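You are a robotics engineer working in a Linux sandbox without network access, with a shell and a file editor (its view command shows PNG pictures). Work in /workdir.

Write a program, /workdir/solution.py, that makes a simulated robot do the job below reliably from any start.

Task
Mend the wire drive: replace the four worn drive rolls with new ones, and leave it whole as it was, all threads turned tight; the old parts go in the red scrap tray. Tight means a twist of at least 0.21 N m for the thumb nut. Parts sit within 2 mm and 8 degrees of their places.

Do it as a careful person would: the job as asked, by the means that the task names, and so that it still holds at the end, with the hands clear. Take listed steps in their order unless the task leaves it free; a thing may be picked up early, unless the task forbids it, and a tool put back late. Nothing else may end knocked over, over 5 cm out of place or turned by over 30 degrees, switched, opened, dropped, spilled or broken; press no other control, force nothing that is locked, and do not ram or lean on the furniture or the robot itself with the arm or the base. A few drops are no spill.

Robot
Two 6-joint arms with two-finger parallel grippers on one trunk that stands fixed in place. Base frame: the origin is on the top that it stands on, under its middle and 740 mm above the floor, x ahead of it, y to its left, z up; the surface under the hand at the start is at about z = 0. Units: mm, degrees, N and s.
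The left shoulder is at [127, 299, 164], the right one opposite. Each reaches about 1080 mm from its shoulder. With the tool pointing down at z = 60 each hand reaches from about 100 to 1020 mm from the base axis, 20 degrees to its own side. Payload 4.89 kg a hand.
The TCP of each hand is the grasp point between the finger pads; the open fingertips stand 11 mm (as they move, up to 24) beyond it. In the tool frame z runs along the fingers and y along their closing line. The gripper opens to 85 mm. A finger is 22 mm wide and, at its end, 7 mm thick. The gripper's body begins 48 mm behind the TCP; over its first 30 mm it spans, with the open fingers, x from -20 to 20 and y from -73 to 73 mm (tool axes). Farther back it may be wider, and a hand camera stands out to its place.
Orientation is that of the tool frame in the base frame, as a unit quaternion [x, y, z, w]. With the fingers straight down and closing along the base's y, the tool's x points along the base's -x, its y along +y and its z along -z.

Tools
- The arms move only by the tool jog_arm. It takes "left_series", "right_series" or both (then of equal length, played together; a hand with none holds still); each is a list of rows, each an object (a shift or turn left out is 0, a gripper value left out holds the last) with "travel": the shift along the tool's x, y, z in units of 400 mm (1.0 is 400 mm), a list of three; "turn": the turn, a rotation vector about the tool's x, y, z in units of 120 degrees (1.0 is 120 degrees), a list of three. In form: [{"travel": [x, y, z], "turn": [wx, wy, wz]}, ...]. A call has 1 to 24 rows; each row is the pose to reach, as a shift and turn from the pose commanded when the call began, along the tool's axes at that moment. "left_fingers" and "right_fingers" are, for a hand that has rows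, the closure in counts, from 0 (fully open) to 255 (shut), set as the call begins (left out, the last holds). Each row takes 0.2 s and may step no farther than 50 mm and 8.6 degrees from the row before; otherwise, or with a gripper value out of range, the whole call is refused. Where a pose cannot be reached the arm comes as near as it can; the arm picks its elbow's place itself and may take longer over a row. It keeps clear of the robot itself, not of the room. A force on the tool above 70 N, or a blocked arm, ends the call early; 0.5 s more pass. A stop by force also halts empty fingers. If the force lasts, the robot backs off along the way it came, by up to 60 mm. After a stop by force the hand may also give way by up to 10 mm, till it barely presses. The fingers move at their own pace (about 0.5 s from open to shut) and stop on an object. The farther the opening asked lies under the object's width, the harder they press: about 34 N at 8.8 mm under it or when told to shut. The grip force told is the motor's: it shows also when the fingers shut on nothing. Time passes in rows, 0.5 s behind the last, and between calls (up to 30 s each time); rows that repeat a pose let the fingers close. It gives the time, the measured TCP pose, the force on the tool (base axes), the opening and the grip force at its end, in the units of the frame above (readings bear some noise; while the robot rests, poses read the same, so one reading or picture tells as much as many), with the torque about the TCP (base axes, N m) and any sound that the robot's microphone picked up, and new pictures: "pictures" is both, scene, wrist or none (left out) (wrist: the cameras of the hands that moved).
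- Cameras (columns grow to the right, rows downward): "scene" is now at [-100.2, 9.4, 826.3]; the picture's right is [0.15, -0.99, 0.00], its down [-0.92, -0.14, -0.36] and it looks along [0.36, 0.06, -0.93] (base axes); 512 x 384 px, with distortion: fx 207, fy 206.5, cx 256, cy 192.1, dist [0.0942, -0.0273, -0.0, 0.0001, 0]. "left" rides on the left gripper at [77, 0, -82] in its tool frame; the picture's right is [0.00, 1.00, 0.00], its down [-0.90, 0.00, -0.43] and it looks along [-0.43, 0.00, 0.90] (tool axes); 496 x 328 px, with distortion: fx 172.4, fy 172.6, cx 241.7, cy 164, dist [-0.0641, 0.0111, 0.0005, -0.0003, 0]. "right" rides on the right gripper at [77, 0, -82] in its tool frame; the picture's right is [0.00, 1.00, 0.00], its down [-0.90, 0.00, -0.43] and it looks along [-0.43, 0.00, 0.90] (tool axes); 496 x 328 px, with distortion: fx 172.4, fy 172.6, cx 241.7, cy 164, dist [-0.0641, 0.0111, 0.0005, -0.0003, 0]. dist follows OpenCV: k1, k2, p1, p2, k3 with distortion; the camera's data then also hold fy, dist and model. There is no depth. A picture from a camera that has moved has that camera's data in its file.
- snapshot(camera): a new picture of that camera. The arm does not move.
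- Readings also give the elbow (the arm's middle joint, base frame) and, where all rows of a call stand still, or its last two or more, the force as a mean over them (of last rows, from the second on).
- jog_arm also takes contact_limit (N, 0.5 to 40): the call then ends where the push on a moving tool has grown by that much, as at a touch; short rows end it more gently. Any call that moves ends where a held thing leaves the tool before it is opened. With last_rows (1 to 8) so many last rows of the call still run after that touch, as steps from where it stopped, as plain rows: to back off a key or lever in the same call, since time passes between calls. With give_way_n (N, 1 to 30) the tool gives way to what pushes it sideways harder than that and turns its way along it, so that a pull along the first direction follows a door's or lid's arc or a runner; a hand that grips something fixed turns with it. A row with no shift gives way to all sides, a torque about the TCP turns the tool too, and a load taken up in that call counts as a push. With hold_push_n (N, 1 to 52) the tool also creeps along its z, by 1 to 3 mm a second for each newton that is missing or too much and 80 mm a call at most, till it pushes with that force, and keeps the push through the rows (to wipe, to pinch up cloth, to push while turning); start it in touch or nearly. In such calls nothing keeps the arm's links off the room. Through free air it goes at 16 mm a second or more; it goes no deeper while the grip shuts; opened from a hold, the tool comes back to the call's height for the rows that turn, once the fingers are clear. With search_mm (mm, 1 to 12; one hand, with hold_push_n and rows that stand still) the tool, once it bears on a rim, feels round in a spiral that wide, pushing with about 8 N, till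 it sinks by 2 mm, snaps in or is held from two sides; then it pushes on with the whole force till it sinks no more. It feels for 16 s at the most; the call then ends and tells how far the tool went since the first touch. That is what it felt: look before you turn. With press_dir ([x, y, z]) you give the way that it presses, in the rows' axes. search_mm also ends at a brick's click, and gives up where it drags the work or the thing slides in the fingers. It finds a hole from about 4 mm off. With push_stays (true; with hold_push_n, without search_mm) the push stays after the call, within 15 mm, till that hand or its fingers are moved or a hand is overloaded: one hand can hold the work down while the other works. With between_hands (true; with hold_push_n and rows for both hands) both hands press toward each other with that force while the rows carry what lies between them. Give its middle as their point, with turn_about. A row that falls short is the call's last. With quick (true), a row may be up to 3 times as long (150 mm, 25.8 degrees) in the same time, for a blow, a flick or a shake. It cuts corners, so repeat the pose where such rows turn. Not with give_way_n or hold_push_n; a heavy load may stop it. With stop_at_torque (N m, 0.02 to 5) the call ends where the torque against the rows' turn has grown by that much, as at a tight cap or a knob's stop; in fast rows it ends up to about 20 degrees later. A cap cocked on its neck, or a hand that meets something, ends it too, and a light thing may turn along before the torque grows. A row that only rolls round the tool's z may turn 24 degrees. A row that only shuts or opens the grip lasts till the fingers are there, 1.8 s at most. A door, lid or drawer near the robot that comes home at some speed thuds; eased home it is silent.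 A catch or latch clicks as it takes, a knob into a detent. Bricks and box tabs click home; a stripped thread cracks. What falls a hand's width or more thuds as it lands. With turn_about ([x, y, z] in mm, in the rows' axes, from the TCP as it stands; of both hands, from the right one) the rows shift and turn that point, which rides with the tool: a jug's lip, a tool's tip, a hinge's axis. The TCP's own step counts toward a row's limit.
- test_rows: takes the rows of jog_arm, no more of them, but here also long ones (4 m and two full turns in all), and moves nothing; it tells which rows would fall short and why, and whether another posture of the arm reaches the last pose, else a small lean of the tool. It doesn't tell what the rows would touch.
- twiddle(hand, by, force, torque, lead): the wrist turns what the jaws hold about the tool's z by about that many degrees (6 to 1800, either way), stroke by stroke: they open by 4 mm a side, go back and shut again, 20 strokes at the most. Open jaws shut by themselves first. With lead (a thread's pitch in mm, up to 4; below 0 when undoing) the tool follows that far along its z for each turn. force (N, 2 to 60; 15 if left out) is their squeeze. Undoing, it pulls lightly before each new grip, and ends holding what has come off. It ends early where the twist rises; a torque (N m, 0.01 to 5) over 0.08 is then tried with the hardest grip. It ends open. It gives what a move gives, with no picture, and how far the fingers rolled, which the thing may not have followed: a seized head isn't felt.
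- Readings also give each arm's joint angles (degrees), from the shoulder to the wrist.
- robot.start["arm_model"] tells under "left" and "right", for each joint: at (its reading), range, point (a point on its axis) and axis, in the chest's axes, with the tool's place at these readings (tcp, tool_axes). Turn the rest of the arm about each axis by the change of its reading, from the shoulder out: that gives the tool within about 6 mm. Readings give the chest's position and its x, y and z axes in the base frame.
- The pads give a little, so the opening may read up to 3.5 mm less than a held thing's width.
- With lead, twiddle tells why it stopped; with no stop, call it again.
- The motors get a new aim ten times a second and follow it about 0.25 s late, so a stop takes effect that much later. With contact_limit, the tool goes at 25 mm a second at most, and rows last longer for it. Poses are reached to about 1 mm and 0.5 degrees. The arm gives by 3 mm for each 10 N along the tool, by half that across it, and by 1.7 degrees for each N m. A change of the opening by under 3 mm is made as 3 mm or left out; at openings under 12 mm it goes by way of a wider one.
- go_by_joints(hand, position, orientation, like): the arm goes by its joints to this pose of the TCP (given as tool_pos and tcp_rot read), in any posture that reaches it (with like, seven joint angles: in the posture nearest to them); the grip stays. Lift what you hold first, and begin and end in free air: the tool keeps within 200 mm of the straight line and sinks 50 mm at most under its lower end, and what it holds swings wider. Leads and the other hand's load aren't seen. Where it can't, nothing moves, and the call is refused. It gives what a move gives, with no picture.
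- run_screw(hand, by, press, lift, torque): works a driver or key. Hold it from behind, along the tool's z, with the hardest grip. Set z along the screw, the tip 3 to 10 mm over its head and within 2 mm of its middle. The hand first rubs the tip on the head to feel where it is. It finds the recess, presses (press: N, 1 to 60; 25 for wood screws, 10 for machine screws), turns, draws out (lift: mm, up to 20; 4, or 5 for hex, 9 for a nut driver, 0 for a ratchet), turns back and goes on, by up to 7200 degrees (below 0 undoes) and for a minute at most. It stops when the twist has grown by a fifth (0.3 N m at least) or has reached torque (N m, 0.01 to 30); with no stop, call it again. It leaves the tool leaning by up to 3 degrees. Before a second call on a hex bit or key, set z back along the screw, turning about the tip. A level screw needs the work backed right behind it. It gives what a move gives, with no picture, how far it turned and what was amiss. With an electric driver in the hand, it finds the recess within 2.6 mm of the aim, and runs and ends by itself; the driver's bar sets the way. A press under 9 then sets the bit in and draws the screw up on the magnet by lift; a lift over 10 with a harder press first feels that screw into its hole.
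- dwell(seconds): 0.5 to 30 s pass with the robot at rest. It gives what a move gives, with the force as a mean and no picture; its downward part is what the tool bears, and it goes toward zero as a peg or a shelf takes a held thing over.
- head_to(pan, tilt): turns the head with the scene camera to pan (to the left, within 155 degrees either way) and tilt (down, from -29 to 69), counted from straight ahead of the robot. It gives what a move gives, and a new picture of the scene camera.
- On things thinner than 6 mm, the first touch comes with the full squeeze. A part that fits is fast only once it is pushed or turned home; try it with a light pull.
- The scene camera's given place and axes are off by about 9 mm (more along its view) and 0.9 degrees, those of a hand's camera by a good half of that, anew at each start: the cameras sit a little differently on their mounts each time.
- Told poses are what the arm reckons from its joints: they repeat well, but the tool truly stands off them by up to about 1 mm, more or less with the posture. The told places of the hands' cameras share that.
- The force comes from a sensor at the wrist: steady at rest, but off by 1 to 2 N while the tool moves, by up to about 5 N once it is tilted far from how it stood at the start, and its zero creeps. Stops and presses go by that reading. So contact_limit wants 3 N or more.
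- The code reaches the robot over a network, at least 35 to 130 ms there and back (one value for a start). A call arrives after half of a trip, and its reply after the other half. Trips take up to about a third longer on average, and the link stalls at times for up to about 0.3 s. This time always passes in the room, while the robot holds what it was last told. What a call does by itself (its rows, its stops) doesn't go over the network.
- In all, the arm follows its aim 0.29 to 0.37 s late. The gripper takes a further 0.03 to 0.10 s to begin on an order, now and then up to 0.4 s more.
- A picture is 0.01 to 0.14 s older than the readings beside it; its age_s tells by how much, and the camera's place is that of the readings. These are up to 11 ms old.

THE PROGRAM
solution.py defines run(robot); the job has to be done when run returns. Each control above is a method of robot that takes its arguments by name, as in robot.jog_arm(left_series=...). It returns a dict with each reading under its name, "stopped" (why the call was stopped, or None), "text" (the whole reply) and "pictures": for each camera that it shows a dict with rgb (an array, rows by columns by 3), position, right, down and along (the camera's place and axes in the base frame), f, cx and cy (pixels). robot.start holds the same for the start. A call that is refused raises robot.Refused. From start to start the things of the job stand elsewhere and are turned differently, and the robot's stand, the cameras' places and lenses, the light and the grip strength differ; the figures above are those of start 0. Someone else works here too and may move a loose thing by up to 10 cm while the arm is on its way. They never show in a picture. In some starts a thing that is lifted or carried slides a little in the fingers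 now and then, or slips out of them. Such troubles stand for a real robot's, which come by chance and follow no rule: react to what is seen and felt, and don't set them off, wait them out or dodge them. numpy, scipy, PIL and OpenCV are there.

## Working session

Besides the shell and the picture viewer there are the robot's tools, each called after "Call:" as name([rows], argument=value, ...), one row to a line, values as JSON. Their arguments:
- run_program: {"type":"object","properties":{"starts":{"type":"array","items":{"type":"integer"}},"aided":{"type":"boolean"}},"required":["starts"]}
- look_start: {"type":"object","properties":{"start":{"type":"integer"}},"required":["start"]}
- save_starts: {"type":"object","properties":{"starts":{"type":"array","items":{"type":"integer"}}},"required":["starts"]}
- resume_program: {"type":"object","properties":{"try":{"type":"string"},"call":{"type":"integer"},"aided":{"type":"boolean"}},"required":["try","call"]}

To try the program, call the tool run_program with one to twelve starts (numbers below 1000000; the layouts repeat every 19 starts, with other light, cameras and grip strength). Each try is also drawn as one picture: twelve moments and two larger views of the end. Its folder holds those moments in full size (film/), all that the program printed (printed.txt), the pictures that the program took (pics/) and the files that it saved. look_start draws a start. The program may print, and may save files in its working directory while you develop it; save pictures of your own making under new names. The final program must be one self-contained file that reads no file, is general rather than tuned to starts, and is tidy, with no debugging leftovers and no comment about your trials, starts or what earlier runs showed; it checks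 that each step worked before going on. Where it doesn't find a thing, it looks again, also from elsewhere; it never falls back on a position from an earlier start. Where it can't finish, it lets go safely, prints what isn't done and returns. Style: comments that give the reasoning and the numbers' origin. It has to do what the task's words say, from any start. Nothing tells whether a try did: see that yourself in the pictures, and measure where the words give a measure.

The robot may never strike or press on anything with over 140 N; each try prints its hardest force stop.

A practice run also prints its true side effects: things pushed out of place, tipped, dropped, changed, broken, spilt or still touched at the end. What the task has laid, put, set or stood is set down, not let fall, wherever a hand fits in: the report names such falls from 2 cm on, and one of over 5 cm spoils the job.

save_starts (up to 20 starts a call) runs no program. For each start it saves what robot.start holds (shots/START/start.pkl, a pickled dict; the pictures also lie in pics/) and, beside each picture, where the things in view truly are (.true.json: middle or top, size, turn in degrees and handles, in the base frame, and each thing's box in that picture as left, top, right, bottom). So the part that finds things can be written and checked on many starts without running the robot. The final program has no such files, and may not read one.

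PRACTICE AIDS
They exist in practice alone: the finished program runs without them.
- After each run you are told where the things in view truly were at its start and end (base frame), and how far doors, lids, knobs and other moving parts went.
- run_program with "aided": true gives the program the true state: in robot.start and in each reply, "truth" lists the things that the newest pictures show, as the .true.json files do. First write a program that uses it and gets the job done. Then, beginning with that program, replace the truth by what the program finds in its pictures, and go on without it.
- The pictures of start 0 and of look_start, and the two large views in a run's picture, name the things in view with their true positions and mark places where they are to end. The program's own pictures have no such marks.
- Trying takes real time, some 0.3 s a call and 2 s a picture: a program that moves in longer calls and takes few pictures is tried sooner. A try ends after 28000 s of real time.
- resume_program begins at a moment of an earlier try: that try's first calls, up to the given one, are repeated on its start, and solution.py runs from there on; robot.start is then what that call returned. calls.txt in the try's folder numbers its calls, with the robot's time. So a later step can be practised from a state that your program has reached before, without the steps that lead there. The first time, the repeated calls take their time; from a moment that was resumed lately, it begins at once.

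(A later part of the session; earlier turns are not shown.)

```bash
cd /workdir && cat src/c_hand.py src/d_room.py
```

```text
class Hand:
    """One arm. It keeps the pose last aimed at, and the commanded pose (origin) that rows count from."""

    def __init__(self, robot, side):
        self.robot, self.side = robot, side
        self.sign = 1 if side == "left" else -1
        self.base = np.array(robot.start["arm_model"][side]["point"][0][:2])
        self.mount = np.zeros(6)
        self.drive = self.held = None
        self.read(robot.start)
        self.sync()

    def read(self, reply):
        self.reply = reply
        self.pos = np.array(reply[self.side + "_tool_pos"])
        self.axes = Rotation.from_quat(reply[self.side + "_tcp_rot"]).as_matrix()
        self.width = reply[self.side + "_grip_width"]
        self.twist = reply[self.side + "_ft_torque"][2]
        joints = reply[self.side + "_joint angles"]
        # The wrist turns almost a full circle, so the joints decide on which lap the yaw is.
        lap = self.sign * (joints[6] - joints[0])
        self.yaw = lap + wrap(bearing(self.axes[:, 1]) - 90 - lap)
        self.tilt = np.degrees(np.arctan2(-self.axes[2, 0], -self.axes[2, 2]))

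    def sync(self):
        self.aim = Pose(self.pos, self.yaw, self.tilt if abs(self.tilt) > 1.5 else 0.)
        self.origin, self.origin_axes, self.readings = self.pos, self.axes, 1

    def rows(self, poses):
        back, turn, rows = self.origin_axes.T, np.zeros(3), []
        for pos, yaw, tilt in poses:
            # Past half a turn, the rotation vector has to go on the same way round.
            short = Rotation.from_matrix(back @ tool_axes(yaw, tilt)).as_rotvec(degrees=True)
            long = short * (1 - 360 / max(np.linalg.norm(short), 1))
            turn = long if np.linalg.norm(long - turn) + 90 < np.linalg.norm(short - turn) else short
            rows.append({"travel": (back @ (pos - self.origin) / 400).tolist(), "turn": (turn / 120).tolist()})
        return rows

    def play(self, poses, width=None, **options):
        """Run through poses. True if the stop asked for in the options ended it."""
        for first in range(0, len(poses), 24):
            some = poses[first:first + 24]
            options[self.side + "_series"] = self.rows(some)
            if width is not None:
                options[self.side + "_fingers"] = int(round(255 - 3 * width))
            self.read(self.robot.jog_arm(**options))
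            why = self.reply["stopped"]
            if why or "out of reach" in self.reply["text"]:
                self.sync()
                if why and "asked" in why:
                    return True
                dbg("STOP", self.pos, self.reply["text"][-900:].replace("\n", " | "))  #D
                raise Trouble(f"the {self.side} arm {why or 'fell short'}")
            self.aim = some[-1]
            self.origin, self.origin_axes = self.aim.pos, tool_axes(*self.aim[1:])
            if self.has_lost_hold():
                raise Trouble(f"the {self.held.kind.name} has left the fingers")
        return False

    def has_lost_hold(self):
        """Empty fingers close by the 10 mm that they are set under the part's width."""
        return self.held and self.width < self.held.kind.width - 6

    def trim(self):
        """After a stop the commanded pose is known only as well as one reading. Each free move adds another."""
        self.readings += 1
        off = Rotation.from_matrix(self.axes @ self.origin_axes.T).as_rotvec(degrees=True)
        self.origin = self.origin + (self.pos - self.origin) / self.readings
        self.origin_axes = turned(off / self.readings) @ self.origin_axes

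    def move(self, goal, step=45., **options):
        return self.play(line(self.aim, goal, step) + [goal], **options)

    def fingers(self, width):
        self.play([self.aim], width)

    def reaches(self, way):
        """Whether the robot itself finds that it can go by a way; every sixth row is enough to tell it which."""
        poses = [pose for a, b in zip([self.aim] + way, way) for pose in line(a, b)[::-6][::-1]][-24:]
        return "fall short" not in self.robot.test_rows(**{self.side + "_series": self.rows(poses)})["text"]

    def twiddle(self, **options):
        self.read(self.robot.twiddle(hand=self.side, **options))
        self.sync()
        dbg("  twiddle", self.pos, self.width, self.reply["stopped"], self.reply["text"][-150:].replace("\n", " | "))  #D
        return self.reply["stopped"] or ""

    def view(self):
        reply = self.robot.snapshot(camera=self.side)
        log(self, reply)  #D
        return View(reply["pictures"][self.side], self.mount, self)

    def posture(self, pose):
        """Heading of the arm's plane, and the leans of upper arm and forearm from upright."""
        pos = under_wrist(pose)
        away = pos[:2] - self.base
        ahead = np.sqrt(max(away @ away - WRIST_ASIDE ** 2, 0.))
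        heading = bearing(away) + self.sign * bearing([ahead, WRIST_ASIDE])
        wrist = np.array([pos[2] + WRIST_DROP - SHOULDER_Z, ahead - WRIST_AHEAD])
        span = np.linalg.norm(wrist)
        cosine = (UPPER_ARM ** 2 + span ** 2 - FOREARM ** 2) / (2 * UPPER_ARM * span)
        upper = bearing(wrist) - np.degrees(np.arccos(np.clip(cosine, -1, 1)))
        return np.array([heading, upper, bearing(wrist - UPPER_ARM * unit(upper)) % 360])

    def joints(self, posture):
        """Where elbow, wrist and TCP are in a posture."""
        heading, upper, fore = posture
        elbow = UPPER_ARM * unit(upper)
        wrist = elbow + FOREARM * unit(fore)
        points = np.array([[*(self.base + ahead * unit(heading)), SHOULDER_Z + up]
                           for up, ahead in (elbow, wrist, wrist + [-WRIST_DROP, WRIST_AHEAD])])
        points[2, :2] += WRIST_ASIDE * unit(heading - 90 * self.sign)
        return points

    def lapped(self, pose):
        """The same pose with its yaw on the lap that the wrist can take."""
        heading = self.posture(pose)[0]
        return pose._replace(yaw=heading + wrap(pose.yaw - heading))

    def in_range(self, pose, wrist=160.):
        """Neither folded onto its own base, nor stretched straight, nor near the end of the wrist's turn."""
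        heading, upper, fore = self.posture(pose)
        pos = under_wrist(pose)
        nearest = np.interp(pos[2], [20, 70], [262, 222])
        return apart(pos, self.base) > nearest and fore - upper > 28 and abs(pose.yaw - heading) < wrist

    def body(self, pose, width, held):
        """Balls (x, y, z, radius) that cover the fingers, hand, camera, arm and what is held."""
        half, tip = width / 2, finger_reach(width)
        finger = [(7.5, half + 3.5, tip - 3, 4), (7, half + 4, tip - 13, 5), (5, half + 7, tip - 27, 7),
                  (6, half + 9, tip - 40, 10), (8, half + 20, tip - 53, 12), (6, 38 + half / 2, -70, 14),
                  (6, 38 + half / 2, -90, 14), (0, 20, -66, 20)]
        balls = [(sx * x, sy * y, z, r) for x, y, z, r in finger for sx in (-1, 0, 1) for sy in (-1, 1)]
        balls += [(0, 0, -z, 39) for z in (110, 140, 170, 205, 242, 270)]
        balls += [(CAMERA_ASIDE, 0, -100, 22), (50, 0, -112, 12), (-42, -12, -102, 20), (-42, 12, -102, 20)]
        if held:
            kind = held.kind
            rim = np.linspace(*PLATE_CORNERS[[[0, 1], [3, 2]]], 12).reshape(-1, 2) if kind is PLATE else polygon(12, kind.width / 2)
            balls += [(*(held.offset + [x, y, -kind.height] @ tool_axes(0, held.tilt)), 0) for x, y in rim]
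        balls = np.array(balls, float)
        balls[:, :3] = pose.pos + balls[:, :3] @ tool_axes(*pose[1:]).T
        posture = self.posture(pose)
        elbow, wrist, _ = self.joints(posture)
        aside = WRIST_ASIDE * level(posture[0] - 90 * self.sign)
        links = [(elbow, wrist, 45, 10), (wrist, wrist + aside, 52, 4), (elbow, elbow + aside, 62, 3)]
        return np.vstack([balls] + [np.linspace([*a, r], [*b, r], count) for a, b, r, count in links])

    def swing(self, posture, yaw):
        """Go to a posture evenly in the joints, so that the elbow never leans out farther than at either end."""
        start = self.posture(self.aim)
        # Five degrees a row keep the hand under the 50 mm that a row may step.
        count = int(max(np.linalg.norm(posture - start) / 5., abs(yaw - self.aim.yaw) / 7)) + 1
        stops = [self.aim] + [Pose(self.joints(start + (posture - start) * t)[2], self.aim.yaw + (yaw - self.aim.yaw) * t, 0.)
                              for t in np.linspace(0, 1, count + 1)[1:]]
        self.play([pose for a, b in zip(stops, stops[1:]) for pose in line(a, b, 49.)])

    def ready(self):
        self.swing(np.array([-30. * self.sign, -8., 80.]), 0.)

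    def park(self):
        """Stand upright over the base, then turn the shoulder to the back, clear of the other arm and the wall."""
        for heading in (self.posture(self.aim)[0], -90. * self.sign):
            self.swing(np.array([heading, -4., 16.]), heading)

    def unpark(self):
        self.swing(np.array([-30. * self.sign, -4., 16.]), -30. * self.sign)
        self.ready()


def under_wrist(pose):
    """Where the TCP would be if the hand hung straight down from the same wrist."""
    return pose.pos - WRIST_DROP * (tool_axes(*pose[1:])[:, 2] + UP)


def line(start, goal, step=45.):
    """Poses from start to goal within the 50 mm and 8.6 degrees that a row may step."""
    turn = np.hypot(goal.yaw - start.yaw, goal.tilt - start.tilt)
    count = int(max(np.linalg.norm(goal.pos - start.pos) / step, turn / 7)) + 1
    return [Pose(*(a + (b - a) * t for a, b in zip(start, goal))) for t in np.linspace(0, 1, count + 1)[1:]]


Box = namedtuple("Box", "centre axes half rounding")


def block(xs, ys, top, origin=(0, 0), angle=0., rounding=0.):
    """A box standing on the bench, with its spans given in a frame that is shifted and turned."""
    low, high = np.array([xs, ys, (-20, top)], float).T
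    axes = turned([0, 0, angle])
    return Box(axes @ (low + high) / 2 + [*origin[:2], 0], axes, (high - low) / 2, rounding)


def blocks_of(part):
    x, y = part.kind.length / 2, part.kind.width / 2
    if part.kind is TRAY:
        walls = [((-x, 6 - x), (-y, y)), ((x - 6, x), (-y, y)), ((-x, x), (-y, 6 - y)), ((-x, x), (y - 6, y))]
        return [block(xs, ys, part.top[2], part.top, part.angle) for xs, ys in walls]
    return [block((-x, x), (-y, y), part.top[2], part.top, part.angle, 0 if part.kind is PLATE else x)]


def gaps(points, boxes):
    """How far each point is from the nearest box; below zero inside one."""
    centre, axes, half, rounding = (np.array(column)[:, None] for column in zip(*boxes))
    out = abs((points - centre) @ axes[:, 0]) - half
    flat = out[..., :2] + rounding[..., None]
    side = np.linalg.norm(np.maximum(flat, 0), axis=-1) + np.minimum(flat.max(-1), 0) - rounding
    far = np.hypot(np.maximum(side, 0), np.maximum(out[..., 2], 0)) + np.minimum(np.maximum(side, out[..., 2]), 0)
    return far.min(0)


def gap(balls, boxes):
    return (gaps(balls[:, :3], boxes) - balls[:, 3]).min()


def placed(part, local):
    """A point given along and across a part, and up from the bench."""
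    return turned([0, 0, part.angle]) @ local + [*part.top[:2], 0]


def within(part, point, margin=0.):
    along, across, _ = abs((point - part.top) @ turned([0, 0, part.angle]))
    return along < part.kind.length / 2 + margin and across < part.kind.width / 2 + margin


class Room:
    """Fixed things as boxes, the kind of part on each of the drive's seats, and the loose parts as last seen."""

    def __init__(self, hands):
        self.parts = []
        self.overviews = []
        self.drive = None
        self.fitted = {PLATE_SEAT: PLATE, **dict.fromkeys(NUT_SEATS, NUT), **dict.fromkeys(ROLL_SEATS, WORN)}
        # The scene camera's post, with its foot and beam; each arm's base with its upper arm parked behind it.
        self.fixed = {"post": [block((-50, 50), (-50, 50), 60, rounding=50), block((-60, 75), (-22, 22), 106),
                               block((-120, 40), (-20, 20), 900)]}
        for hand in hands:
            self.fixed[hand.side] = [block((-76, 76), (-76, 76), 30, hand.base, rounding=76),
                                     block((-200, 68), (-68, 68), 900, hand.base, rounding=68)]

    def place_drive(self, drive):
        self.drive = drive
        self.fixed["drive"] = [block(*spans, drive.top, drive.angle) for spans in DRIVE_BOXES]

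    def place_furniture(self, scene, drive):
        """The walls stand where the wood ends. They and the leaflet get 12 mm for the scene camera's error."""
        wood, points = scene.plan(scene.mask("wood"), np.array([*drive.top[:2], 0]), 900, 5.)
        wood = points[ndimage.binary_opening(wood > .5, iterations=4) & (points[..., 0] > 0)]
        far, left = wood[abs(wood[:, 1] - drive.top[1]) < 500, 0].max(), wood[wood[:, 0] < 450, 1].max()
        dbg("walls", far - drive.top[0], left - drive.top[1])  #D
        self.fixed["walls"] = [block((far - 12, 3000), (-3000, 3000), 2000), block((-3000, 3000), (left - 12, 3000), 2000)]
        leaflet = find_leaflet(scene, drive)
        if leaflet is not None:
            # A slab with the sheet as its face, thick enough to take in the strut behind it.
            axes = turned([0, 0, leaflet[2]]) @ turned([0, LEAFLET_LEAN, 0])
            half = np.array([90, LEAFLET_LENGTH / 2, LEAFLET_SLOPE / 2])
            self.fixed["leaflet"] = [Box(axes @ (half * [1, 0, 1]) + [*leaflet[:2], 0], axes, half + 12, 0)]

    def standing(self, side=None):
        """The boxes of all that isn't loose, but for the arm of one side."""
        fitted = [Part(kind, placed(self.drive, seat), self.drive.angle) for seat, kind in self.fitted.items()]
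        return sum([boxes for name, boxes in self.fixed.items() if name != side] + list(map(blocks_of, fitted)), [])

    def boxes(self, hand, without=None):
        """All that a hand has to keep clear of."""
        return sum((blocks_of(part) for part in self.parts if part is not without), self.standing(hand.side))

    def all(self, kind):
        return [part for part in self.parts if part.kind is kind]

    def forget(self, part):
        self.parts = [other for other in self.parts if other is not part]

    def add(self, part):
        """There is one plate and one tray, and no two round parts share a place."""
        single = part.kind in (PLATE, TRAY)
        self.parts = [part] + [other for other in self.parts if not (
            other.kind is part.kind if single else other.kind not in (PLATE, TRAY) and apart(other.top, part.top) < 24)]

    def in_tray(self, point):
        return any(within(tray, point) for tray in self.all(TRAY))

    def is_bare(self, points, radius):
        """Whether the overviews show nothing but wood round some points of the bench."""
        rims = np.vstack([circle(point, r) for point in points for r in (radius / 3, radius)])
        return np.any([view.sample(view.wood, rims) > .5 for view in self.overviews], 0).all()

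    def note(self, view, centre, half, held):
        """Take in what a view shows. A part is given up only where bare wood or bare tray shows in its place."""
        wood, red = view.wood, view.red
        self.parts = [part for part in self.parts
                      if view.mean(wood if part.kind is TRAY else wood | red, circle(part.top, 11)) < .85]
        found = [find_rectangle(view, kind, [*centre[:2], kind.height], half + 60) for kind in (TRAY, PLATE)]
        for part in filter(None, found + find_parts(view, centre, half)):
            # What shows through the drive or the leaflet sits on the one or is printed on the other.
            behind = gaps(np.linspace(part.top, view.eye, 60), self.standing()).min() < -4
            if behind or (held and held.kind is part.kind and view.holds(part.top, held)):
                continue
            if part.kind is not TRAY:
                floor = TRAY_FLOOR if self.in_tray(part.top) else 0.
                top = view.at_height(part.top, part.top[2] + floor)
                part = part._replace(top=np.array([*top[:2], floor + part.kind.height]))
            self.add(part)
```

```bash
cd /workdir && cat src/e_move.py
```

```text
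def at(pose, point, z):
    return pose._replace(pos=np.array([*point[:2], z]))


class Mover:
    """Moves the working hand about the bench, and looks with its camera."""

    def __init__(self, robot):
        self.robot = robot
        self.hands = [Hand(robot, "left"), Hand(robot, "right")]
        self.hand = None
        self.room = Room(self.hands)

    def switch(self, hand):
        if hand is not self.hand:
            if self.hand:
                self.withdraw()
                self.hand.park()
            self.hand = hand
            hand.unpark()

    def withdraw(self):
        self.go(Pose(placed(self.room.drive, [0, 0, 300]), 0., 0.))
        self.hand.ready()

    def clearance(self, hand, poses, width, held=None, without=None):
        if not all(hand.in_range(pose) for pose in poses):
            return -np.inf
        return gap(np.vstack([hand.body(pose, width, held) for pose in poses]), self.room.boxes(hand, without))

    def ways(self, start, goal):
        """Straight, or up, over and down at one of three heights, with a detour at most."""
        detours = [self.room.drive.top, (start.pos[0], goal.pos[1]), (goal.pos[0], start.pos[1])]
        halfway = Pose(None, (start.yaw + goal.yaw) / 2, 0.)
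        heights = sorted({max(start.pos[2], goal.pos[2], z) for z in (0, 165, 330)})
        return [[goal]] + [[at(start, start.pos, z), *via, at(goal, goal.pos, z), goal]
                           for z in heights for via in [[]] + [[at(halfway, point, z)] for point in detours]]

    def carrying_ways(self, start, goal):
        """A part that falls on an edge bounces away, while one that falls a little way onto the bench stays there.
        So it is best carried out of the drive by the nearest side, and then low round it."""
        kind, drive, boxes = self.hand.held.kind, self.room.drive, self.room.boxes(self.hand)
        low, high = sorted((start, goal), key=lambda pose: pose.pos[2])
        end, front, back = 148 + kind.length / 2, 72 + kind.width / 2, -126 - kind.width / 2
        along, across, _ = (high.pos - drive.top) @ turned([0, 0, drive.angle])
        corners = [placed(drive, [*xy, 0]) for xy in product((-end, end), (front, back))]
        ways = self.ways(start, goal)
        for door in (along, front), (along, front + 30), (along, back), (-end, across), (end, across):
            door = placed(drive, [*door, 0])
            for via in [[]] + [[corner] for corner in corners]:
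                way = [high, at(high, door, high.pos[2])] + [at(high, xy, low.pos[2]) for xy in [door] + via] + [low]
                ways.append(way[1:] if high is start else way[-2::-1])

        def risk(way):
            path = np.array([pose.pos for a, b in zip([start] + way, way) for pose in line(a, b, 10.)])
            return path[:, 2] @ np.where(gaps(path * [1, 1, 0], boxes) < kind.width / 2, 5, 1)

        return sorted(ways, key=risk)

    def go(self, goal, width=None):
        """Go by the best way that is clear."""
        hand = self.hand
        start, goal = hand.aim, hand.lapped(goal)
        boxes, widest = self.room.boxes(hand), max(hand.width, width or 0)

        def room_at(pose):
            return gap(hand.body(pose, widest, hand.held), boxes) if hand.in_range(pose, 172) else -50.

        def is_clear(way, slack):
            # 10 mm to spare, but less next to an end that has less itself.
            return all(room_at(pose) + slack > min(10, *(room + .1 * apart(pose.pos, end.pos) for end, room in ends))
                       for a, b in zip([start] + way, way) for pose in line(a, b, 10.)) and hand.reaches(way)

        ends = [(pose, room_at(pose)) for pose in (start, goal)]
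        ways = self.carrying_ways(start, goal) if hand.held else self.ways(start, goal)
        way = next((way for slack, way in product((1, 8), ways) if is_clear(way, slack)), None)
        dbg("  go", hand.side[0], [(*p.pos.round().astype(int).tolist(), round(p.yaw)) for p in way or [goal]], round(goal.tilt), [round(float(r), 1) for _, r in ends])  #D
        if not way:
            raise Trouble("there is no clear way")
        for pose in way:
            if pose is goal or np.linalg.norm(pose.pos - hand.aim.pos) + abs(pose.yaw - hand.aim.yaw) > 1:
                hand.move(pose, width=width)
                hand.trim()

    def go_to_first(self, poses):
        """Go to the first of some poses that has room round it, with empty fingers opened out of the picture."""
        hand = self.hand
        for pose in poses:
            if self.clearance(hand, [pose], 85, hand.held) > 10 and hand.reaches([at(pose, pose.pos, 200), pose]):
                with suppress(Trouble):
                    self.go(pose, None if hand.held else 85)
                    return True
        return False

    def over(self, point, z, yaw):
        """The pose that puts the camera straight above a point."""
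        return self.hand.lapped(Pose(np.array([*point[:2], z]) + CAMERA_ASIDE * level(yaw), yaw, 0.))

    def look(self, centre, half=200):
        view = self.hand.view()
        self.room.note(view, centre, half, self.hand.held)
        dbg("  parts", [(p.kind.name[0], *p.top[:2].round().astype(int).tolist(), round(p.angle)) for p in self.room.parts])  #D
        return view

    def look_from_all_sides(self, point, distance, z):
        views = []
        for side in np.array([-135, -45, 45, 135]) * (1 if self.hand.aim.yaw < 0 else -1):
            tries = product((z, z + 40, z + 90), (distance, distance / 2), (side, side - 30, side + 30))
            if self.go_to_first(self.over(point - back * level(yaw), height, yaw) for height, back, yaw in tries):
                views.append(self.hand.view())
        return views

    def survey(self, enough):
        """Look over the bench from one high place after another, till enough is found."""
        self.room.overviews = []
        for spot in (-200, 0), (0, 110), (250, 50), (150, -170), (-120, -150), (-200, 130), (400, -50), (250, 160):
            spot = placed(self.room.drive, [*spot, 0])
            if self.go_to_first(self.over(spot, 320, yaw) for yaw in (0, 90, -90, 180)):
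                self.room.overviews.append(self.look(spot, 380))
                if enough():
                    return True
        return False

    def get_bearings(self):
        for hand in self.hands:
            hand.park()
        for pan in (0, 30, -30):
            scene = View(self.robot.head_to(pan=pan, tilt=66)["pictures"]["scene"])
            seen = find_rectangle(scene, PLATE, [350, 0, PLATE_TOP], 500)
            if seen:
                break
        else:
            raise Trouble("the wire drive isn't to be seen")
        LOG.append(dict(side="scene", pic=scene.picture, tag="scene"))  #D
        room = self.room
        room.place_drive(seen)
        for hand in self.hands:
            self.switch(hand)
            if not any(self.calibrate_hand(z) for z in (160, 180, 200)):
                raise Trouble(f"the {hand.side} camera could not be calibrated")
        # The scene camera is off by more than the hands' are now: turn it till it shows the plate where they do.
        rays = [(part.top - scene.eye) @ scene.axes for part in (seen, room.drive)]
        scene.remount(np.append(np.zeros(3), np.degrees(np.cross(*rays) / (rays[0] @ rays[1]))))
        room.place_furniture(scene, room.drive)
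        self.survey(lambda: len(room.overviews) >= 3 and len(room.all(NEW)) >= 4 and room.all(TRAY))

    def calibrate_hand(self, z):
        """Views from two heights and with the wrist turned all ways tell the camera's errors from the plate's place."""
        hand, drive = self.hand, self.room.drive
        self.go(self.over(drive.top, 300, drive.angle - 90))
        views = [hand.view()]
        drive = find_rectangle(views[0], PLATE, drive.top, 250) or drive
        for along, turn in hand.sign * np.array([(-72, 90), (-72, 0), (72, 0), (72, -90), (0, -180)]):
            self.go(self.over(placed(drive, [along, 0, 0]), z, drive.angle - 90 + turn))
            views.append(hand.view())
        found = calibrate(views, drive)
        if found:
            hand.mount, hand.drive = found
            self.room.place_drive(hand.drive)
        return bool(found)
```

```bash
cd /workdir && cat src/f_grip.py
```

```text
# The look before a grip is taken from this far above it: the fingers are then higher than anything loose.
HOVER = 50.
# A part is carried with its underside this high: just clear of the tray's rim.
CARRY = 41.


def grip_pose(part, yaw, tilt=0.):
    """The part's side is to meet the pads 5 mm from their tips. A leaning pad dips one corner, so the part goes
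    towards that corner, and the pad is raised by as much as it still dips."""
    cos, sin = unit(tilt)
    aside = 6 * sin / cos
    dip = 5 * cos + (FINGER_HALF - abs(aside)) * abs(sin) - 5
    spot = middle(part) + abs(part.normal[2]) * (part.kind.rim / 2 - 4 + dip) * UP
    return Pose(spot - tool_axes(yaw, tilt) @ [aside, 0, GRIP_HEIGHT + 4], yaw, tilt)


class Handler(Mover):
    """Grips loose parts and sets them down."""

    def __init__(self, robot):
        super().__init__(robot)
        self.failed_grips = []
        self.astray = None

    def lose(self, kind, point, why):
        self.astray = kind, point
        return Trouble(f"the {kind.name} {why}")

    def locate(self, kind, near):
        """The part of a kind that is nearest to a place. Worn rolls count only outside the tray."""
        def wanted():
            return [part for part in self.room.all(kind) if kind is not WORN or not self.room.in_tray(part.top)]

        if wanted() or self.survey(wanted):
            return min(wanted(), key=lambda part: apart(part.top, near))
        raise Trouble("the scrap tray isn't to be seen") if kind is TRAY else self.lose(kind, near, "isn't to be seen")

    def choose_grip(self, part, turn=None):
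        """Switch to the best hand for a part and give its pose. Where there is room that is upright, and with the
        part's angle at turn from the yaw, so that it can be fitted without being gripped anew."""
        kind, options = part.kind, []
        twists = np.arange(0, 360, 180 if kind is PLATE else 15)
        for hand, tilt, twist in product(self.hands, (0, 15, -15, 30, -30, 45, -45), twists):
            yaw = part.angle - (turn or 0) + twist
            # Across a part that leans, the fingers have to close level.
            if kind is not PLATE and abs(part.normal @ level(yaw + 90)) > .2:
                continue
            pose = hand.lapped(grip_pose(part, yaw, tilt))
            room = self.clearance(hand, [raised(pose, z) for z in (0, 20, HOVER)], kind.opening, without=part)
            if room > -4:
                indirect = turn is not None and (tilt or (kind.period and twist % kind.period))
                failures = sum(apart(pose.pos, pos) < 10 and abs(wrap(yaw - old, 180)) < 25
                               for pos, old, _ in self.failed_grips)
                cost = (100 * bool(indirect) + abs(tilt) + 50 * (hand is not self.hand) + 150 * failures
                        + 3 * max(15 - room, 0) + 50 * max(2 - room, 0) + abs(pose.yaw - self.hand.aim.yaw) / 10)
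                options.append((cost, hand, pose))
        for cost, hand, pose in sorted(options, key=lambda option: option[0]):
            self.switch(hand)
            if hand.reaches([raised(hand.aim, 100), raised(pose, 150), pose]):
                dbg("  grip", hand.side, round(cost), pose.pos, round(pose.yaw), pose.tilt, len(options))  #D
                return pose
            dbg("  unreachable", hand.side, round(cost), pose.pos, round(pose.yaw), pose.tilt)  #D
        raise Trouble(f"no hand can get at the {kind.name}")

    def pick(self, kind, near, turn=0.):
        """Pick a loose part up. It may have been moved since it was seen, so the grip rests on a last close look."""
        for _ in range(8):
            part = self.locate(kind, near)
            rough = self.choose_grip(part, turn)
            hand, near = self.hand, part.top
            self.go(raised(rough, HOVER), kind.opening)
            part = self.confirm(part)
            if not part:
                continue
            pose = self.choose_grip(part, turn)
            if self.hand is hand and apart(pose.pos, rough.pos) < 10 and abs(pose.yaw - rough.yaw) < 12:
                self.go(raised(pose, HOVER - 20))
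                self.grasp(part, pose)
                self.inspect_grip(bore=kind is NEW)
                hand.move(raised(pose, CARRY), 15)
                return
        raise Trouble(f"the {kind.name} could not be pinned down")

    def confirm(self, part):
        """Look at a part from where the hand is. Gives it as measured, or None if it isn't there."""
        view = self.look(part.top)
        there = [other for other in self.room.all(part.kind) if apart(other.top, part.top) < 24]
        if not there:
            return None
        self.room.forget(there[0])
        exact = measure(view, there[0])
        if exact:
            self.room.add(exact)
        return exact

    def grasp(self, part, pose):
        hand, kind = self.hand, part.kind
        if hand.move(pose, 4, contact_limit=6) and hand.pos[2] > pose.pos[2] + 2.5:
            self.failed_grips.append(pose)
            raise Trouble(f"the fingers met something on their way round the {kind.name}")
        # 10 mm under the part's width gives the full squeeze; the pads then give by up to 3.5 mm.
        hand.fingers(kind.width - 10)
        dbg("  grasp", kind.name, hand.pos - pose.pos, hand.width)  #D
        if abs(hand.width - kind.width) > 4.5:
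            self.failed_grips.append(pose)
            raise Trouble(f"the fingers did not close on the {kind.name}")
        self.hold(part)

    def hold(self, part):
        hand = self.hand
        offset = (part.top - hand.pos) @ hand.axes * [1, 0, 1]
        turn = 0. if part.kind is PLATE else part.angle - hand.yaw
        hand.held = Held(part.kind, offset, turn, wrap(hand.aim.tilt - lean(part, hand.yaw)))
        self.room.forget(part)

    def inspect_grip(self, bore=False):
        """Measure the part in the fingers, and give how far it is from where it was taken to be.
        A roll's bore shows its angle only over the bare bench."""
        hand, held = self.hand, self.hand.held
        normal = -tool_axes(hand.yaw, hand.tilt - held.tilt)[:, 2]
        guess = Part(held.kind, hand.pos + hand.axes @ held.offset, hand.yaw + held.turn, normal)
        part = measure(hand.view(), guess, hand.yaw, loose=True)
        if not part:
            return np.inf
        turn = part.angle - hand.yaw if bore else held.turn
        hand.held = Held(held.kind, (part.top - hand.pos) @ hand.axes, turn, hand.tilt - lean(part, hand.yaw))
        dbg("  held", hand.held.offset, round(wrap(turn, held.kind.period or 360), 2), round(hand.held.tilt, 2), "moved", hand.held.offset - held.offset)  #D
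        return np.linalg.norm(hand.held.offset - held.offset)

    def pose_for(self, part, yaw):
        """The pose that brings the held part to a place."""
        held = self.hand.held
        tilt = wrap(held.tilt + lean(part, yaw))
        return self.hand.lapped(Pose(part.top - tool_axes(yaw, tilt) @ held.offset, yaw, tilt))

    def release(self, rise=HOVER):
        hand, kind = self.hand, self.hand.held.kind
        hand.held = None
        hand.fingers(kind.width + 8)
        hand.move(raised(hand.aim, rise), 15)

    def lower(self, part, yaw):
        """Lower the held part to a place, till it bears."""
        hand, pose = self.hand, self.pose_for(part, yaw)
        self.go(raised(pose, CARRY))
        if not hand.move(raised(pose, 8), 5, contact_limit=8):
            hand.move(raised(pose, -12), 1.5, contact_limit=6)
        dbg("  set down", hand.pos - pose.pos, round(pose.tilt))  #D
        if hand.pos[2] > pose.pos[2] + 12:
            raise Trouble(f"something lies where the {part.kind.name} was to go")

    def set_down(self, part, yaw):
        self.lower(part, yaw)
        self.room.add(part._replace(angle=yaw + self.hand.held.turn))
        self.release()

    def stages(self, spot, yaw):
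        """How the held part is to lie on a spot of the bench, one way after the other till it is upright. The hand
        can lean by 45 degrees either way, so each new grip turns it by a quarter."""
        kind, tilt = self.hand.held.kind, self.hand.held.tilt
        quarters = round(abs(tilt) / 92)
        for quarter in range(quarters, -1, -1):
            normal = -tool_axes(yaw, -90 * quarter * np.sign(tilt))[:, 2]
            z = (kind.height - kind.rim / 2, kind.width / 2, kind.rim / 2)[quarter]
            yield Part(kind, np.array([*spot[:2], z]) + normal * kind.rim / 2, yaw, normal)

    def free_spot(self):
        """Bare bench near the hand and the drive, with room to grip this part and its neighbours from any side."""
        hand, kind, drive = self.hand, self.hand.held.kind, self.room.drive
        spots = [placed(drive, [*xy, 0]) for xy in product(np.arange(-300, 460, 15.), np.arange(-255, 220, 15.))]
        spots.sort(key=lambda spot: apart(spot, drive.top) + apart(spot, hand.pos))
        boxes = self.room.boxes(hand)
        for margin, spot in product((30, 15), spots):
            yaws = [hand.lapped(Pose(spot, drive.angle + turn, 0.)).yaw for turn in (0, 90, 180, 270)]
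            for yaw in sorted(yaws, key=lambda yaw: abs(yaw - hand.aim.yaw)):
                ends = (kind.length - kind.width) / 2 * level(yaw)
                spine = np.linspace(spot - ends, spot + ends, 7 if kind is PLATE else 1)
                if self.room.in_tray(spot) or gaps(spine, boxes).min() < kind.width / 2 + margin:
                    continue
                stages = list(self.stages(spot, yaw))
                poses = [self.pose_for(part, yaw) for part in stages] + [grip_pose(stages[-1], yaw)]
                poses += [grip_pose(part, yaw, -45 * np.sign(hand.held.tilt)) for part in stages[:-1]]
                poses = [raised(pose, z) for pose in poses for z in (HOVER, 0)]
                if (self.clearance(hand, poses, kind.opening) > 10 and self.room.is_bare(spine, kind.width / 2 + 15)
                        and hand.reaches([raised(poses[0], 80)] + poses)):
                    return spot, yaw
        raise Trouble(f"there is no free spot for the {kind.name}")

    def put_aside(self):
        """Set the held part down upright on the bench, and see that it stays so. Gives where."""
        hand, kind = self.hand, self.hand.held.kind
        spot, yaw = self.free_spot()
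        for _ in range(3):
            self.go(raised(self.pose_for(next(self.stages(spot, yaw)), yaw), CARRY))
            self.look(spot)
            planned = spot
            spot, yaw = self.free_spot()
            if apart(spot, planned) < 70:
                break
        tilt = -45 * np.sign(hand.held.tilt)
        *between, upright = self.stages(spot, yaw)
        self.astray = kind, spot
        for part in between:
            self.lower(part, yaw)
            self.release(8)
            hand.move(raised(grip_pose(part, yaw, tilt), 10))
            self.grasp(part, grip_pose(part, yaw, tilt))
            hand.move(raised(hand.aim, CARRY), 15)
        self.set_down(upright, yaw)
        self.go(raised(grip_pose(upright, yaw), HOVER))
        if not self.confirm(upright):
            raise Trouble(f"the {kind.name} doesn't lie as it was set down")
        self.astray = None
        return spot

    def search(self, kind, near):
        """Find a part that has gone astray, however it lies: look round where it was lost, then round the drive."""
        views, tried = [], []
        for spot in [near] + [placed(self.room.drive, [*xy, 0]) for xy in ((0, 130), (-230, 0), (230, 0), (0, -150))]:
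            views += self.look_from_all_sides(spot, 110, 220)
            for place in suspects(views, kind, self.room, tried):
                tried.append(place)
                z = place[2] + (130 if kind is PLATE else 65)
                part = fit_stray(self.look_from_all_sides(place, 90, z), kind, place, self.room)
                if part:
                    return part
        raise Trouble(f"the {kind.name} is lost")

    def retrieve(self):
        """Take up the part that has gone astray, unless it lies upright on the bench, where it is as good as any."""
        kind, near = self.astray
        part = self.search(kind, near)
        dbg("  stray", kind.name, middle(part), part.normal)  #D
        self.astray = kind, part.top
        if part.normal[2] > .99 and part.top[2] < kind.height + 2.5 and not self.room.in_tray(part.top):
            self.room.add(Part(kind, np.array([*part.top[:2], kind.height]), part.angle))
        else:
            pose = self.choose_grip(part)
            self.go(raised(pose, HOVER), kind.opening)
            self.grasp(part, pose)
            self.astray = None
            self.hand.move(raised(pose, CARRY), 4, contact_limit=15)
        self.astray = None
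```

```bash
cd /workdir && cat src/g_job.py; cat dev/debug.py dev/cheat.py dev/drops.py dev/use_cheat.py dev/ed.py
```

```text
# How far over its seat a part first meets the pins or studs, and how far the nut then goes down its thread.
ENTRY = {NEW: 20., WORN: 20., PLATE: 19., NUT: 3.5}
THREAD_LENGTH = 7.7


class Job(Handler):
    """The steps of the job. Each can be begun again after trouble, and goes on from what is done of it."""

    def __init__(self, robot):
        super().__init__(robot)
        self.shaft_angles = {}

    def seated(self, kind, seat):
        drive = self.hand.drive
        return Part(kind, placed(drive, seat), self.shaft_angles.get(seat, drive.angle))

    def work_yaw(self, kind):
        """The fingers close across the plate, but along it on a roll, where the other roll is in the way."""
        hand, drive = self.hand, self.hand.drive
        poses = [hand.lapped(Pose(drive.top, drive.angle + turn - 90 * (kind is not PLATE), 0.)) for turn in (0, 180)]
        return min((pose.yaw for pose in poses if hand.in_range(pose, 140)), key=lambda yaw: abs(yaw - hand.aim.yaw))

    def take_off(self, seat):
        hand, kind = self.hand, self.room.fitted[seat]
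        part = self.seated(kind, seat)
        pose = grip_pose(part, self.work_yaw(kind))
        self.go(raised(pose, 35), kind.opening)
        self.grasp(part, pose)
        del self.room.fitted[seat]
        if hand.move(raised(pose, ENTRY[kind] + 12), 4, contact_limit=20):
            hand.move(pose, 4, contact_limit=6)
            self.room.fitted[seat] = kind
            self.release()
            raise Trouble(f"the {kind.name} sticks")

    def unscrew(self, seat):
        hand, nut = self.hand, self.seated(NUT, seat)
        pose = grip_pose(nut, self.work_yaw(NUT))
        self.go(raised(pose, 25), NUT.opening)
        if hand.move(pose, 4, contact_limit=6):
            raise Trouble("the fingers met something on their way round the thumb nut")
        # A call makes some 900 degrees, and the nut is on by about 2200.
        if not any("come off" in hand.twiddle(by=-1800, force=20, lead=-THREAD_PITCH, torque=.6) for _ in range(5)):
            raise Trouble("the thumb nut does not come off")
        del self.room.fitted[seat]
        self.hold(nut._replace(top=hand.pos - GRIP_HEIGHT * UP))
        hand.fingers(NUT.width - 10)
        hand.move(raised(hand.aim, 10), 6)

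    def remove(self, seat):
        if seat in self.room.fitted:
            (self.unscrew if seat in NUT_SEATS else self.take_off)(seat)
        if self.hand.held:
            self.put_aside()

    def read_shafts(self):
        """Seen from straight above, the shafts' hexagons shine against the rust of the worn rolls."""
        hand = self.hand
        for seats in ROLL_SEATS[:2], ROLL_SEATS[2:]:
            self.go(self.over(placed(hand.drive, np.mean(seats, 0)), 160, hand.drive.angle - 90), 85)
            view = hand.view()
            for seat in seats:
                self.shaft_angles[seat] = hex_angle(view, placed(hand.drive, seat), 1)[0]
        dbg("  shafts", np.array(list(self.shaft_angles.values())))  #D

    def check_tray(self):
        """Look into the tray, wherever it has got to."""
        for _ in range(4):
            tray = self.locate(TRAY, self.hand.pos)
            tries = product((150, 200, 260), sorted(wrap(tray.angle + np.arange(4) * 90), key=abs))
            self.go_to_first(self.over(tray.top - 32 * level(yaw), z, yaw) for z, yaw in tries)
            self.room.forget(tray)
            self.look(tray.top)
            if any(apart(now.top, tray.top) < 25 for now in self.room.all(TRAY)):
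                return
        raise Trouble("the scrap tray could not be pinned down")

    def tray_spots(self, hand):
        """Free places in the tray, each with a yaw at which a hand gets there. Four that leave room for each other
        come first."""
        tray = self.locate(TRAY, hand.pos)
        corners = list(product((32, -32), (28, -28)))
        for xy in corners + list(product(range(-52, 53, 13), range(-32, 33, 16))):
            roll = Part(WORN, placed(tray, [*xy, TRAY_FLOOR + WORN.height]), 0.)
            if gaps([roll.top], self.room.boxes(hand))[0] > WORN.width / 2 + 5:
                poses = [hand.lapped(grip_pose(roll, tray.angle + turn)) for turn in range(0, 360, 45)]
                for pose in sorted(poses, key=lambda pose: abs(pose.yaw - self.hand.aim.yaw)):
                    if self.clearance(hand, [pose, raised(pose, CARRY)], WORN.width + 8) > 5:
                        yield roll, pose.yaw
                        break

    def put_in_tray(self):
        """The tray may be moved while the hand is on its way, so its floor is looked for on arrival."""
        hand = self.hand
        # Either face of a worn roll may be up.
        hand.held = Held(WORN, GRIP_HEIGHT * UP, 0., wrap(hand.held.tilt, 180))
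        for roll, yaw in self.tray_spots(hand):
            pose = self.pose_for(roll, yaw)
            if hand.reaches([raised(pose, 100), pose]):
                self.go(raised(pose, CARRY))
                view = hand.view()
                floor = [p for p in circle(roll.top - WORN.height * UP, 24) if not view.holds(p, hand.held)]
                dbg("  floor", len(floor), view.mean(view.red, np.array(floor)))  #D
                if view.mean(view.red, np.array(floor)) > .6:
                    self.set_down(roll, yaw)
                return self.check_tray()
        self.put_aside()

    def scrap(self, seat):
        """Bring the worn roll from a seat to the tray, where those of the seats before it are to lie too."""
        room = self.room
        for _ in range(6):
            if self.hand.held and abs(wrap(self.hand.held.tilt, 180)) > 20:
                self.put_aside()
            if not self.hand.held:
                scrapped = sum(room.in_tray(part.top) for part in room.all(WORN))
                if room.fitted.get(seat) is not WORN and scrapped > ROLL_SEATS.index(seat):
                    return
                self.switch(max(self.hands, key=lambda hand: (any(self.tray_spots(hand)), hand is self.hand)))
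                self.take_off(seat) if room.fitted.get(seat) is WORN else self.pick(WORN, self.hand.pos)
            self.put_in_tray()
        raise Trouble("the worn roll could not be put in the tray")

    def bring(self, kind, seat):
        """Fetch a part and hold it over its seat. One that sits askew in the fingers is set down and gripped anew."""
        near = self.put_aside() if self.hand.held else placed(self.room.drive, seat)
        for _ in range(5):
            turn = self.seated(kind, seat).angle - self.work_yaw(kind)
            self.pick(kind, near, turn)
            hand = self.hand
            # The guide tubes beside the rolls leave the fingers 9 degrees either way.
            if abs(hand.held.tilt) < 4 and (kind is not NEW or abs(wrap(turn - hand.held.turn, 60)) < 9):
                self.go(raised(self.pose_for(self.seated(kind, seat), self.work_yaw(kind)), ENTRY[kind] + 12))
                # A nut has no mark to tell its height by, so any slide of it is too much.
                if self.inspect_grip() < (1.2 if kind is NUT else 6) and abs(hand.held.tilt) < 4:
                    return
            near = self.put_aside()
        raise Trouble(f"the {kind.name} could not be gripped squarely")

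    def lower_onto(self, seat):
        """Lower the held part onto its pins or stud; where it stays high, try again a little to each side."""
        hand, kind = self.hand, self.hand.held.kind
        part, yaw = self.seated(kind, seat), self.work_yaw(kind)
        yaw += wrap(part.angle - hand.held.turn - yaw, kind.period) if kind.period else 0.
        swing = {NEW: 5., PLATE: .5, NUT: 0.}[kind]
        misses = [(0, 0, 0), (0, 0, swing), (0, 0, -swing)] + [(*xy, 0) for xy in [*polygon(4, 1.5), *polygon(8, 3)]]
        for dx, dy, turn in misses:
            pose = self.pose_for(part._replace(top=part.top + [dx, dy, 0]), yaw + turn)
            hand.move(raised(pose, ENTRY[kind] + 4), 10)
            hand.trim()
            hand.move(raised(pose, -4), 1.2, contact_limit=5)
            high = hand.pos[2] - pose.pos[2]
            dbg("  seat", kind.name, (round(float(dx), 1), round(float(dy), 1), turn), hand.pos - pose.pos, round(hand.yaw - pose.yaw, 2))  #D
            if 1.5 < high < {NEW: 10.5, PLATE: 16, NUT: 0}[kind]:
                wiggle = [Pose(raised(pose, high).pos + .7 * level(a), pose.yaw + swing * unit(a)[1], pose.tilt)
                          for a in range(30, 720, 45)]
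                hand.play(wiggle + [raised(pose, high)] * 2, hold_push_n=6)
                hand.sync()
                high = hand.pos[2] - pose.pos[2]
                dbg("  wiggled", hand.pos - pose.pos)  #D
            if high < 1.7:
                return
            hand.move(raised(pose, ENTRY[kind] + 4), 6)
            self.inspect_grip()
        raise Trouble(f"the {kind.name} does not go onto its seat")

    def fit(self, kind, seat):
        self.bring(kind, seat)
        self.lower_onto(seat)
        hand, part = self.hand, self.seated(kind, seat)
        hand.play([hand.aim] * 5, hold_push_n=12)
        hand.sync()
        self.release()
        seen = measure(hand.view(), part, hand.yaw, loose=True)
        if not seen or np.linalg.norm(seen.top - part.top) > 3:
            raise self.lose(kind, part.top, "doesn't sit in its place")
        self.room.fitted[seat] = kind

    def screw_on(self, seat):
        if seat not in self.room.fitted:
            start = (*seat[:2], seat[2] + THREAD_LENGTH)
            self.bring(NUT, start)
            self.lower_onto(start)
            self.hand.held = None
            self.room.fitted[seat] = NUT
        hand = self.hand
        for _ in range(4):
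            if hand.twiddle(by=1800, force=20, lead=THREAD_PITCH, torque=.35):
                break
        pose = grip_pose(self.seated(NUT, seat), self.work_yaw(NUT) + 15)
        hand.move(pose, width=NUT.opening)
        zero = hand.twist
        hand.fingers(23)
        for step in range(1, 17):
            hand.move(pose._replace(yaw=pose.yaw - 2 * step))
            dbg("  twist", round(hand.twist - zero, 3), hand.width)  #D
            if hand.twist - zero > .25:
                break
        hand.fingers(NUT.opening)
        hand.move(raised(hand.aim, 30), 15)
        hand.view()

    def back_off(self):
        """After trouble: note whether the part has slipped out, and rise clear of whatever is round the fingers."""
        hand = self.hand
        hand.read(self.robot.dwell(seconds=1))
        hand.sync()
        if hand.has_lost_hold():
            self.astray, hand.held = (hand.held.kind, hand.pos), None
        elif hand.held:
            self.astray = None
        if not hand.held:
            hand.fingers(min(hand.width + 8, 85))
        if hand.pos[2] < 170:
            hand.move(raised(hand.aim, 45), 5, contact_limit=15)

    def persist(self, step, *arguments):
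        for tries_left in range(10, -1, -1):
            dbg("STEP", step.__name__, [getattr(a, "name", a) for a in arguments], round(self.hand.reply["time"]))  #D
            TAG[0] = step.__name__  #D
            try:
                if self.astray:
                    self.retrieve()
                return step(*arguments)
            except (Trouble, self.robot.Refused) as trouble:
                dbg("TROUBLE", trouble)  #D
                if not tries_left:
                    raise
                self.back_off()

    def mend(self):
        self.get_bearings()
        for seat in NUT_SEATS + [PLATE_SEAT]:
            self.persist(self.remove, seat)
        self.persist(self.read_shafts)
        self.persist(self.check_tray)
        for seat in ROLL_SEATS:
            self.persist(self.scrap, seat)
        for seat in ROLL_SEATS:
            self.persist(self.fit, NEW, seat)
        self.persist(self.fit, PLATE, PLATE_SEAT)
        for seat in NUT_SEATS:
            self.persist(self.screw_on, seat)
        self.withdraw()


def run(robot):
    job = Job(robot)
    try:
        job.mend()
        print("done")
    except Trouble as trouble:
        print("Not finished:", trouble)


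import pickle, traceback
np.set_printoptions(precision=2, suppress=True, linewidth=200)
LOG, TAG, LAST = [], ["start"], {}
def dbg(*a):
    with open('dbg.txt', 'a') as f: print(*a, file=f)
def log(hand, reply):
    LOG.append(dict(tag=TAG[0], side=hand.side, pic=reply['pictures'][hand.side], mp=hand.pos, mR=hand.axes, w=hand.width, truth=reply.get('truth'), mount=hand.mount, t=reply.get('time')))
    near = [(t['name'][:5], t['centre'], t.get('yaw'), t.get('size')) for t in reply.get('truth') or [] if 'centre' in t and np.linalg.norm(hand.pos - t['centre']) < 40]
    dbg("  pic", len(LOG) - 1, hand.pos, near or "")
_run = run
def run(robot):
    try: _run(robot)
    except Exception: dbg(traceback.format_exc()); print(traceback.format_exc()[-300:])
    pickle.dump(LOG, open('log.pkl', 'wb'))

# truth-based stand-in for the stray search; records the views that the real one would get
NAMES = {NEW: 'new drive roll', WORN: 'worn drive roll', NUT: 'thumb nut', PLATE: 'keeper plate'}
def true_stray(self, kind, n):
    room = self.room
    known = [middle(p) for p in room.all(kind)] + [placed(room.drive, s) - 6 * UP for s, k in room.fitted.items() if k is kind]
    now = [t for l in LOG[n:] for t in l.get('truth') or [] if 'centre' in t and t['name'] == NAMES[kind]]
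    now = [t for t in now if t['centre'][2] > 0 and all(np.linalg.norm(k - t['centre']) > 10 for k in known)]
    return now[-1] if now else None
def record(self, kind, near, n, t, m):
    room = self.room
    CASES.append(dict(kind=kind.name, near=np.array(near), t=t, far=LOG[n:m], close=LOG[m:], drive=tuple(room.drive[1:3]), fitted={s: k.name for s, k in room.fitted.items()},
                      parts=[(p.kind.name, p.top, p.angle) for p in room.parts], fixed={k: [tuple(b) for b in v] for k, v in room.fixed.items()}))
    pickle.dump(CASES, open('cases.pkl', 'wb'))
CASES = []
def cheat_search(self, kind, near):
    n = len(LOG)
    for spot in [near] + [placed(self.room.drive, [*xy, 0]) for xy in ((0, 130), (-230, 0), (230, 0), (0, -150))]:
        self.look_from_all_sides(spot, 110, 220)
        t = true_stray(self, kind, n)
        if t: break
    else:
        raise RuntimeError("LOST " + kind.name)
    m, c = len(LOG), np.array(t['centre'], float)
    dbg("LIES", kind.name, t['centre'], 'tilt', t['tilt'], 'from drive', (c - self.room.drive.top)[:2].round(), 'flew', round(apart(c, near)))
    self.look_from_all_sides(c + RNG.uniform(-8, 8, 3), 90, c[2] + (130 if kind is PLATE else 65))
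    t = true_stray(self, kind, m) or t
    c = np.array(t['centre'], float)
    record(self, kind, near, n, t, m)
    normal = turned(t['tilt'] * level(t['yaw'] + 90 * (kind is PLATE) + RNG.choice([0, 180]))) @ UP
    return Part(kind, c + normal * kind.height / 2, t['yaw'] + 90 * (kind is not PLATE), normal)

# practice only: opens the fingers now and then during a carry
RNG = np.random.default_rng()
_play, BUDGET = Hand.play, [14]
def dropping_play(self, poses, width=None, **options):
    if self.held and width is None and not options and BUDGET[0] > 0 and poses[0].pos[2] > 55:
        high = poses[0].pos[2] > 110 and apart(poses[-1].pos, self.aim.pos) > 20
        if RNG.random() < (P_HIGH * (TAG[0] != "remove" or self.held.kind is PLATE) if high else P_LOW):
            BUDGET[0] -= 1
            share = RNG.random()
            cut = Pose(*(a + (b - a) * share for a, b in zip(self.aim, poses[-1])))
            held, self.held = self.held, None
            _play(self, line(self.aim, cut))
            _play(self, line(cut, poses[-1], 25)[:1] * 2, held.kind.width + 8)
            _play(self, [raised(self.aim, 20)])
            _play(self, [self.aim], held.kind.width - 10)
            self.held = held
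            dbg("DROP", held.kind.name, cut.pos)
            raise Trouble("practice drop")
    return _play(self, poses, width, **options)
Hand.play = dropping_play
P_HIGH, P_LOW = .45, .03

_persist, _retrieve = Job.persist, Handler.retrieve
def strict_retrieve(self):
    try: _retrieve(self)
    except Trouble as e:
        if "no hand" in str(e) or "is lost" in str(e): raise RuntimeError(str(e))
        raise
def skipping_persist(self, step, *a):
    try: _persist(self, step, *a)
    except RuntimeError as e:
        print("SKIP", e); dbg("SKIP", e); self.astray = None
Job.persist, Handler.retrieve = skipping_persist, strict_retrieve
Handler.search = cheat_search
import glob
def path(k): return glob.glob(f'/workdir/src/{k}_*.py')[0] if len(k)==1 else k
def sub(k,a,b,n=1):
    f=path(k); s=open(f).read(); assert s.count(a)>=1,(f,a); open(f,'w').write(s.replace(a,b,n))
def cut(k,a,b,new):
    f=path(k); s=open(f).read(); i=s.index(a); j=s.index(b,i) if b else len(s); open(f,'w').write(s[:i]+new+s[j:])
```

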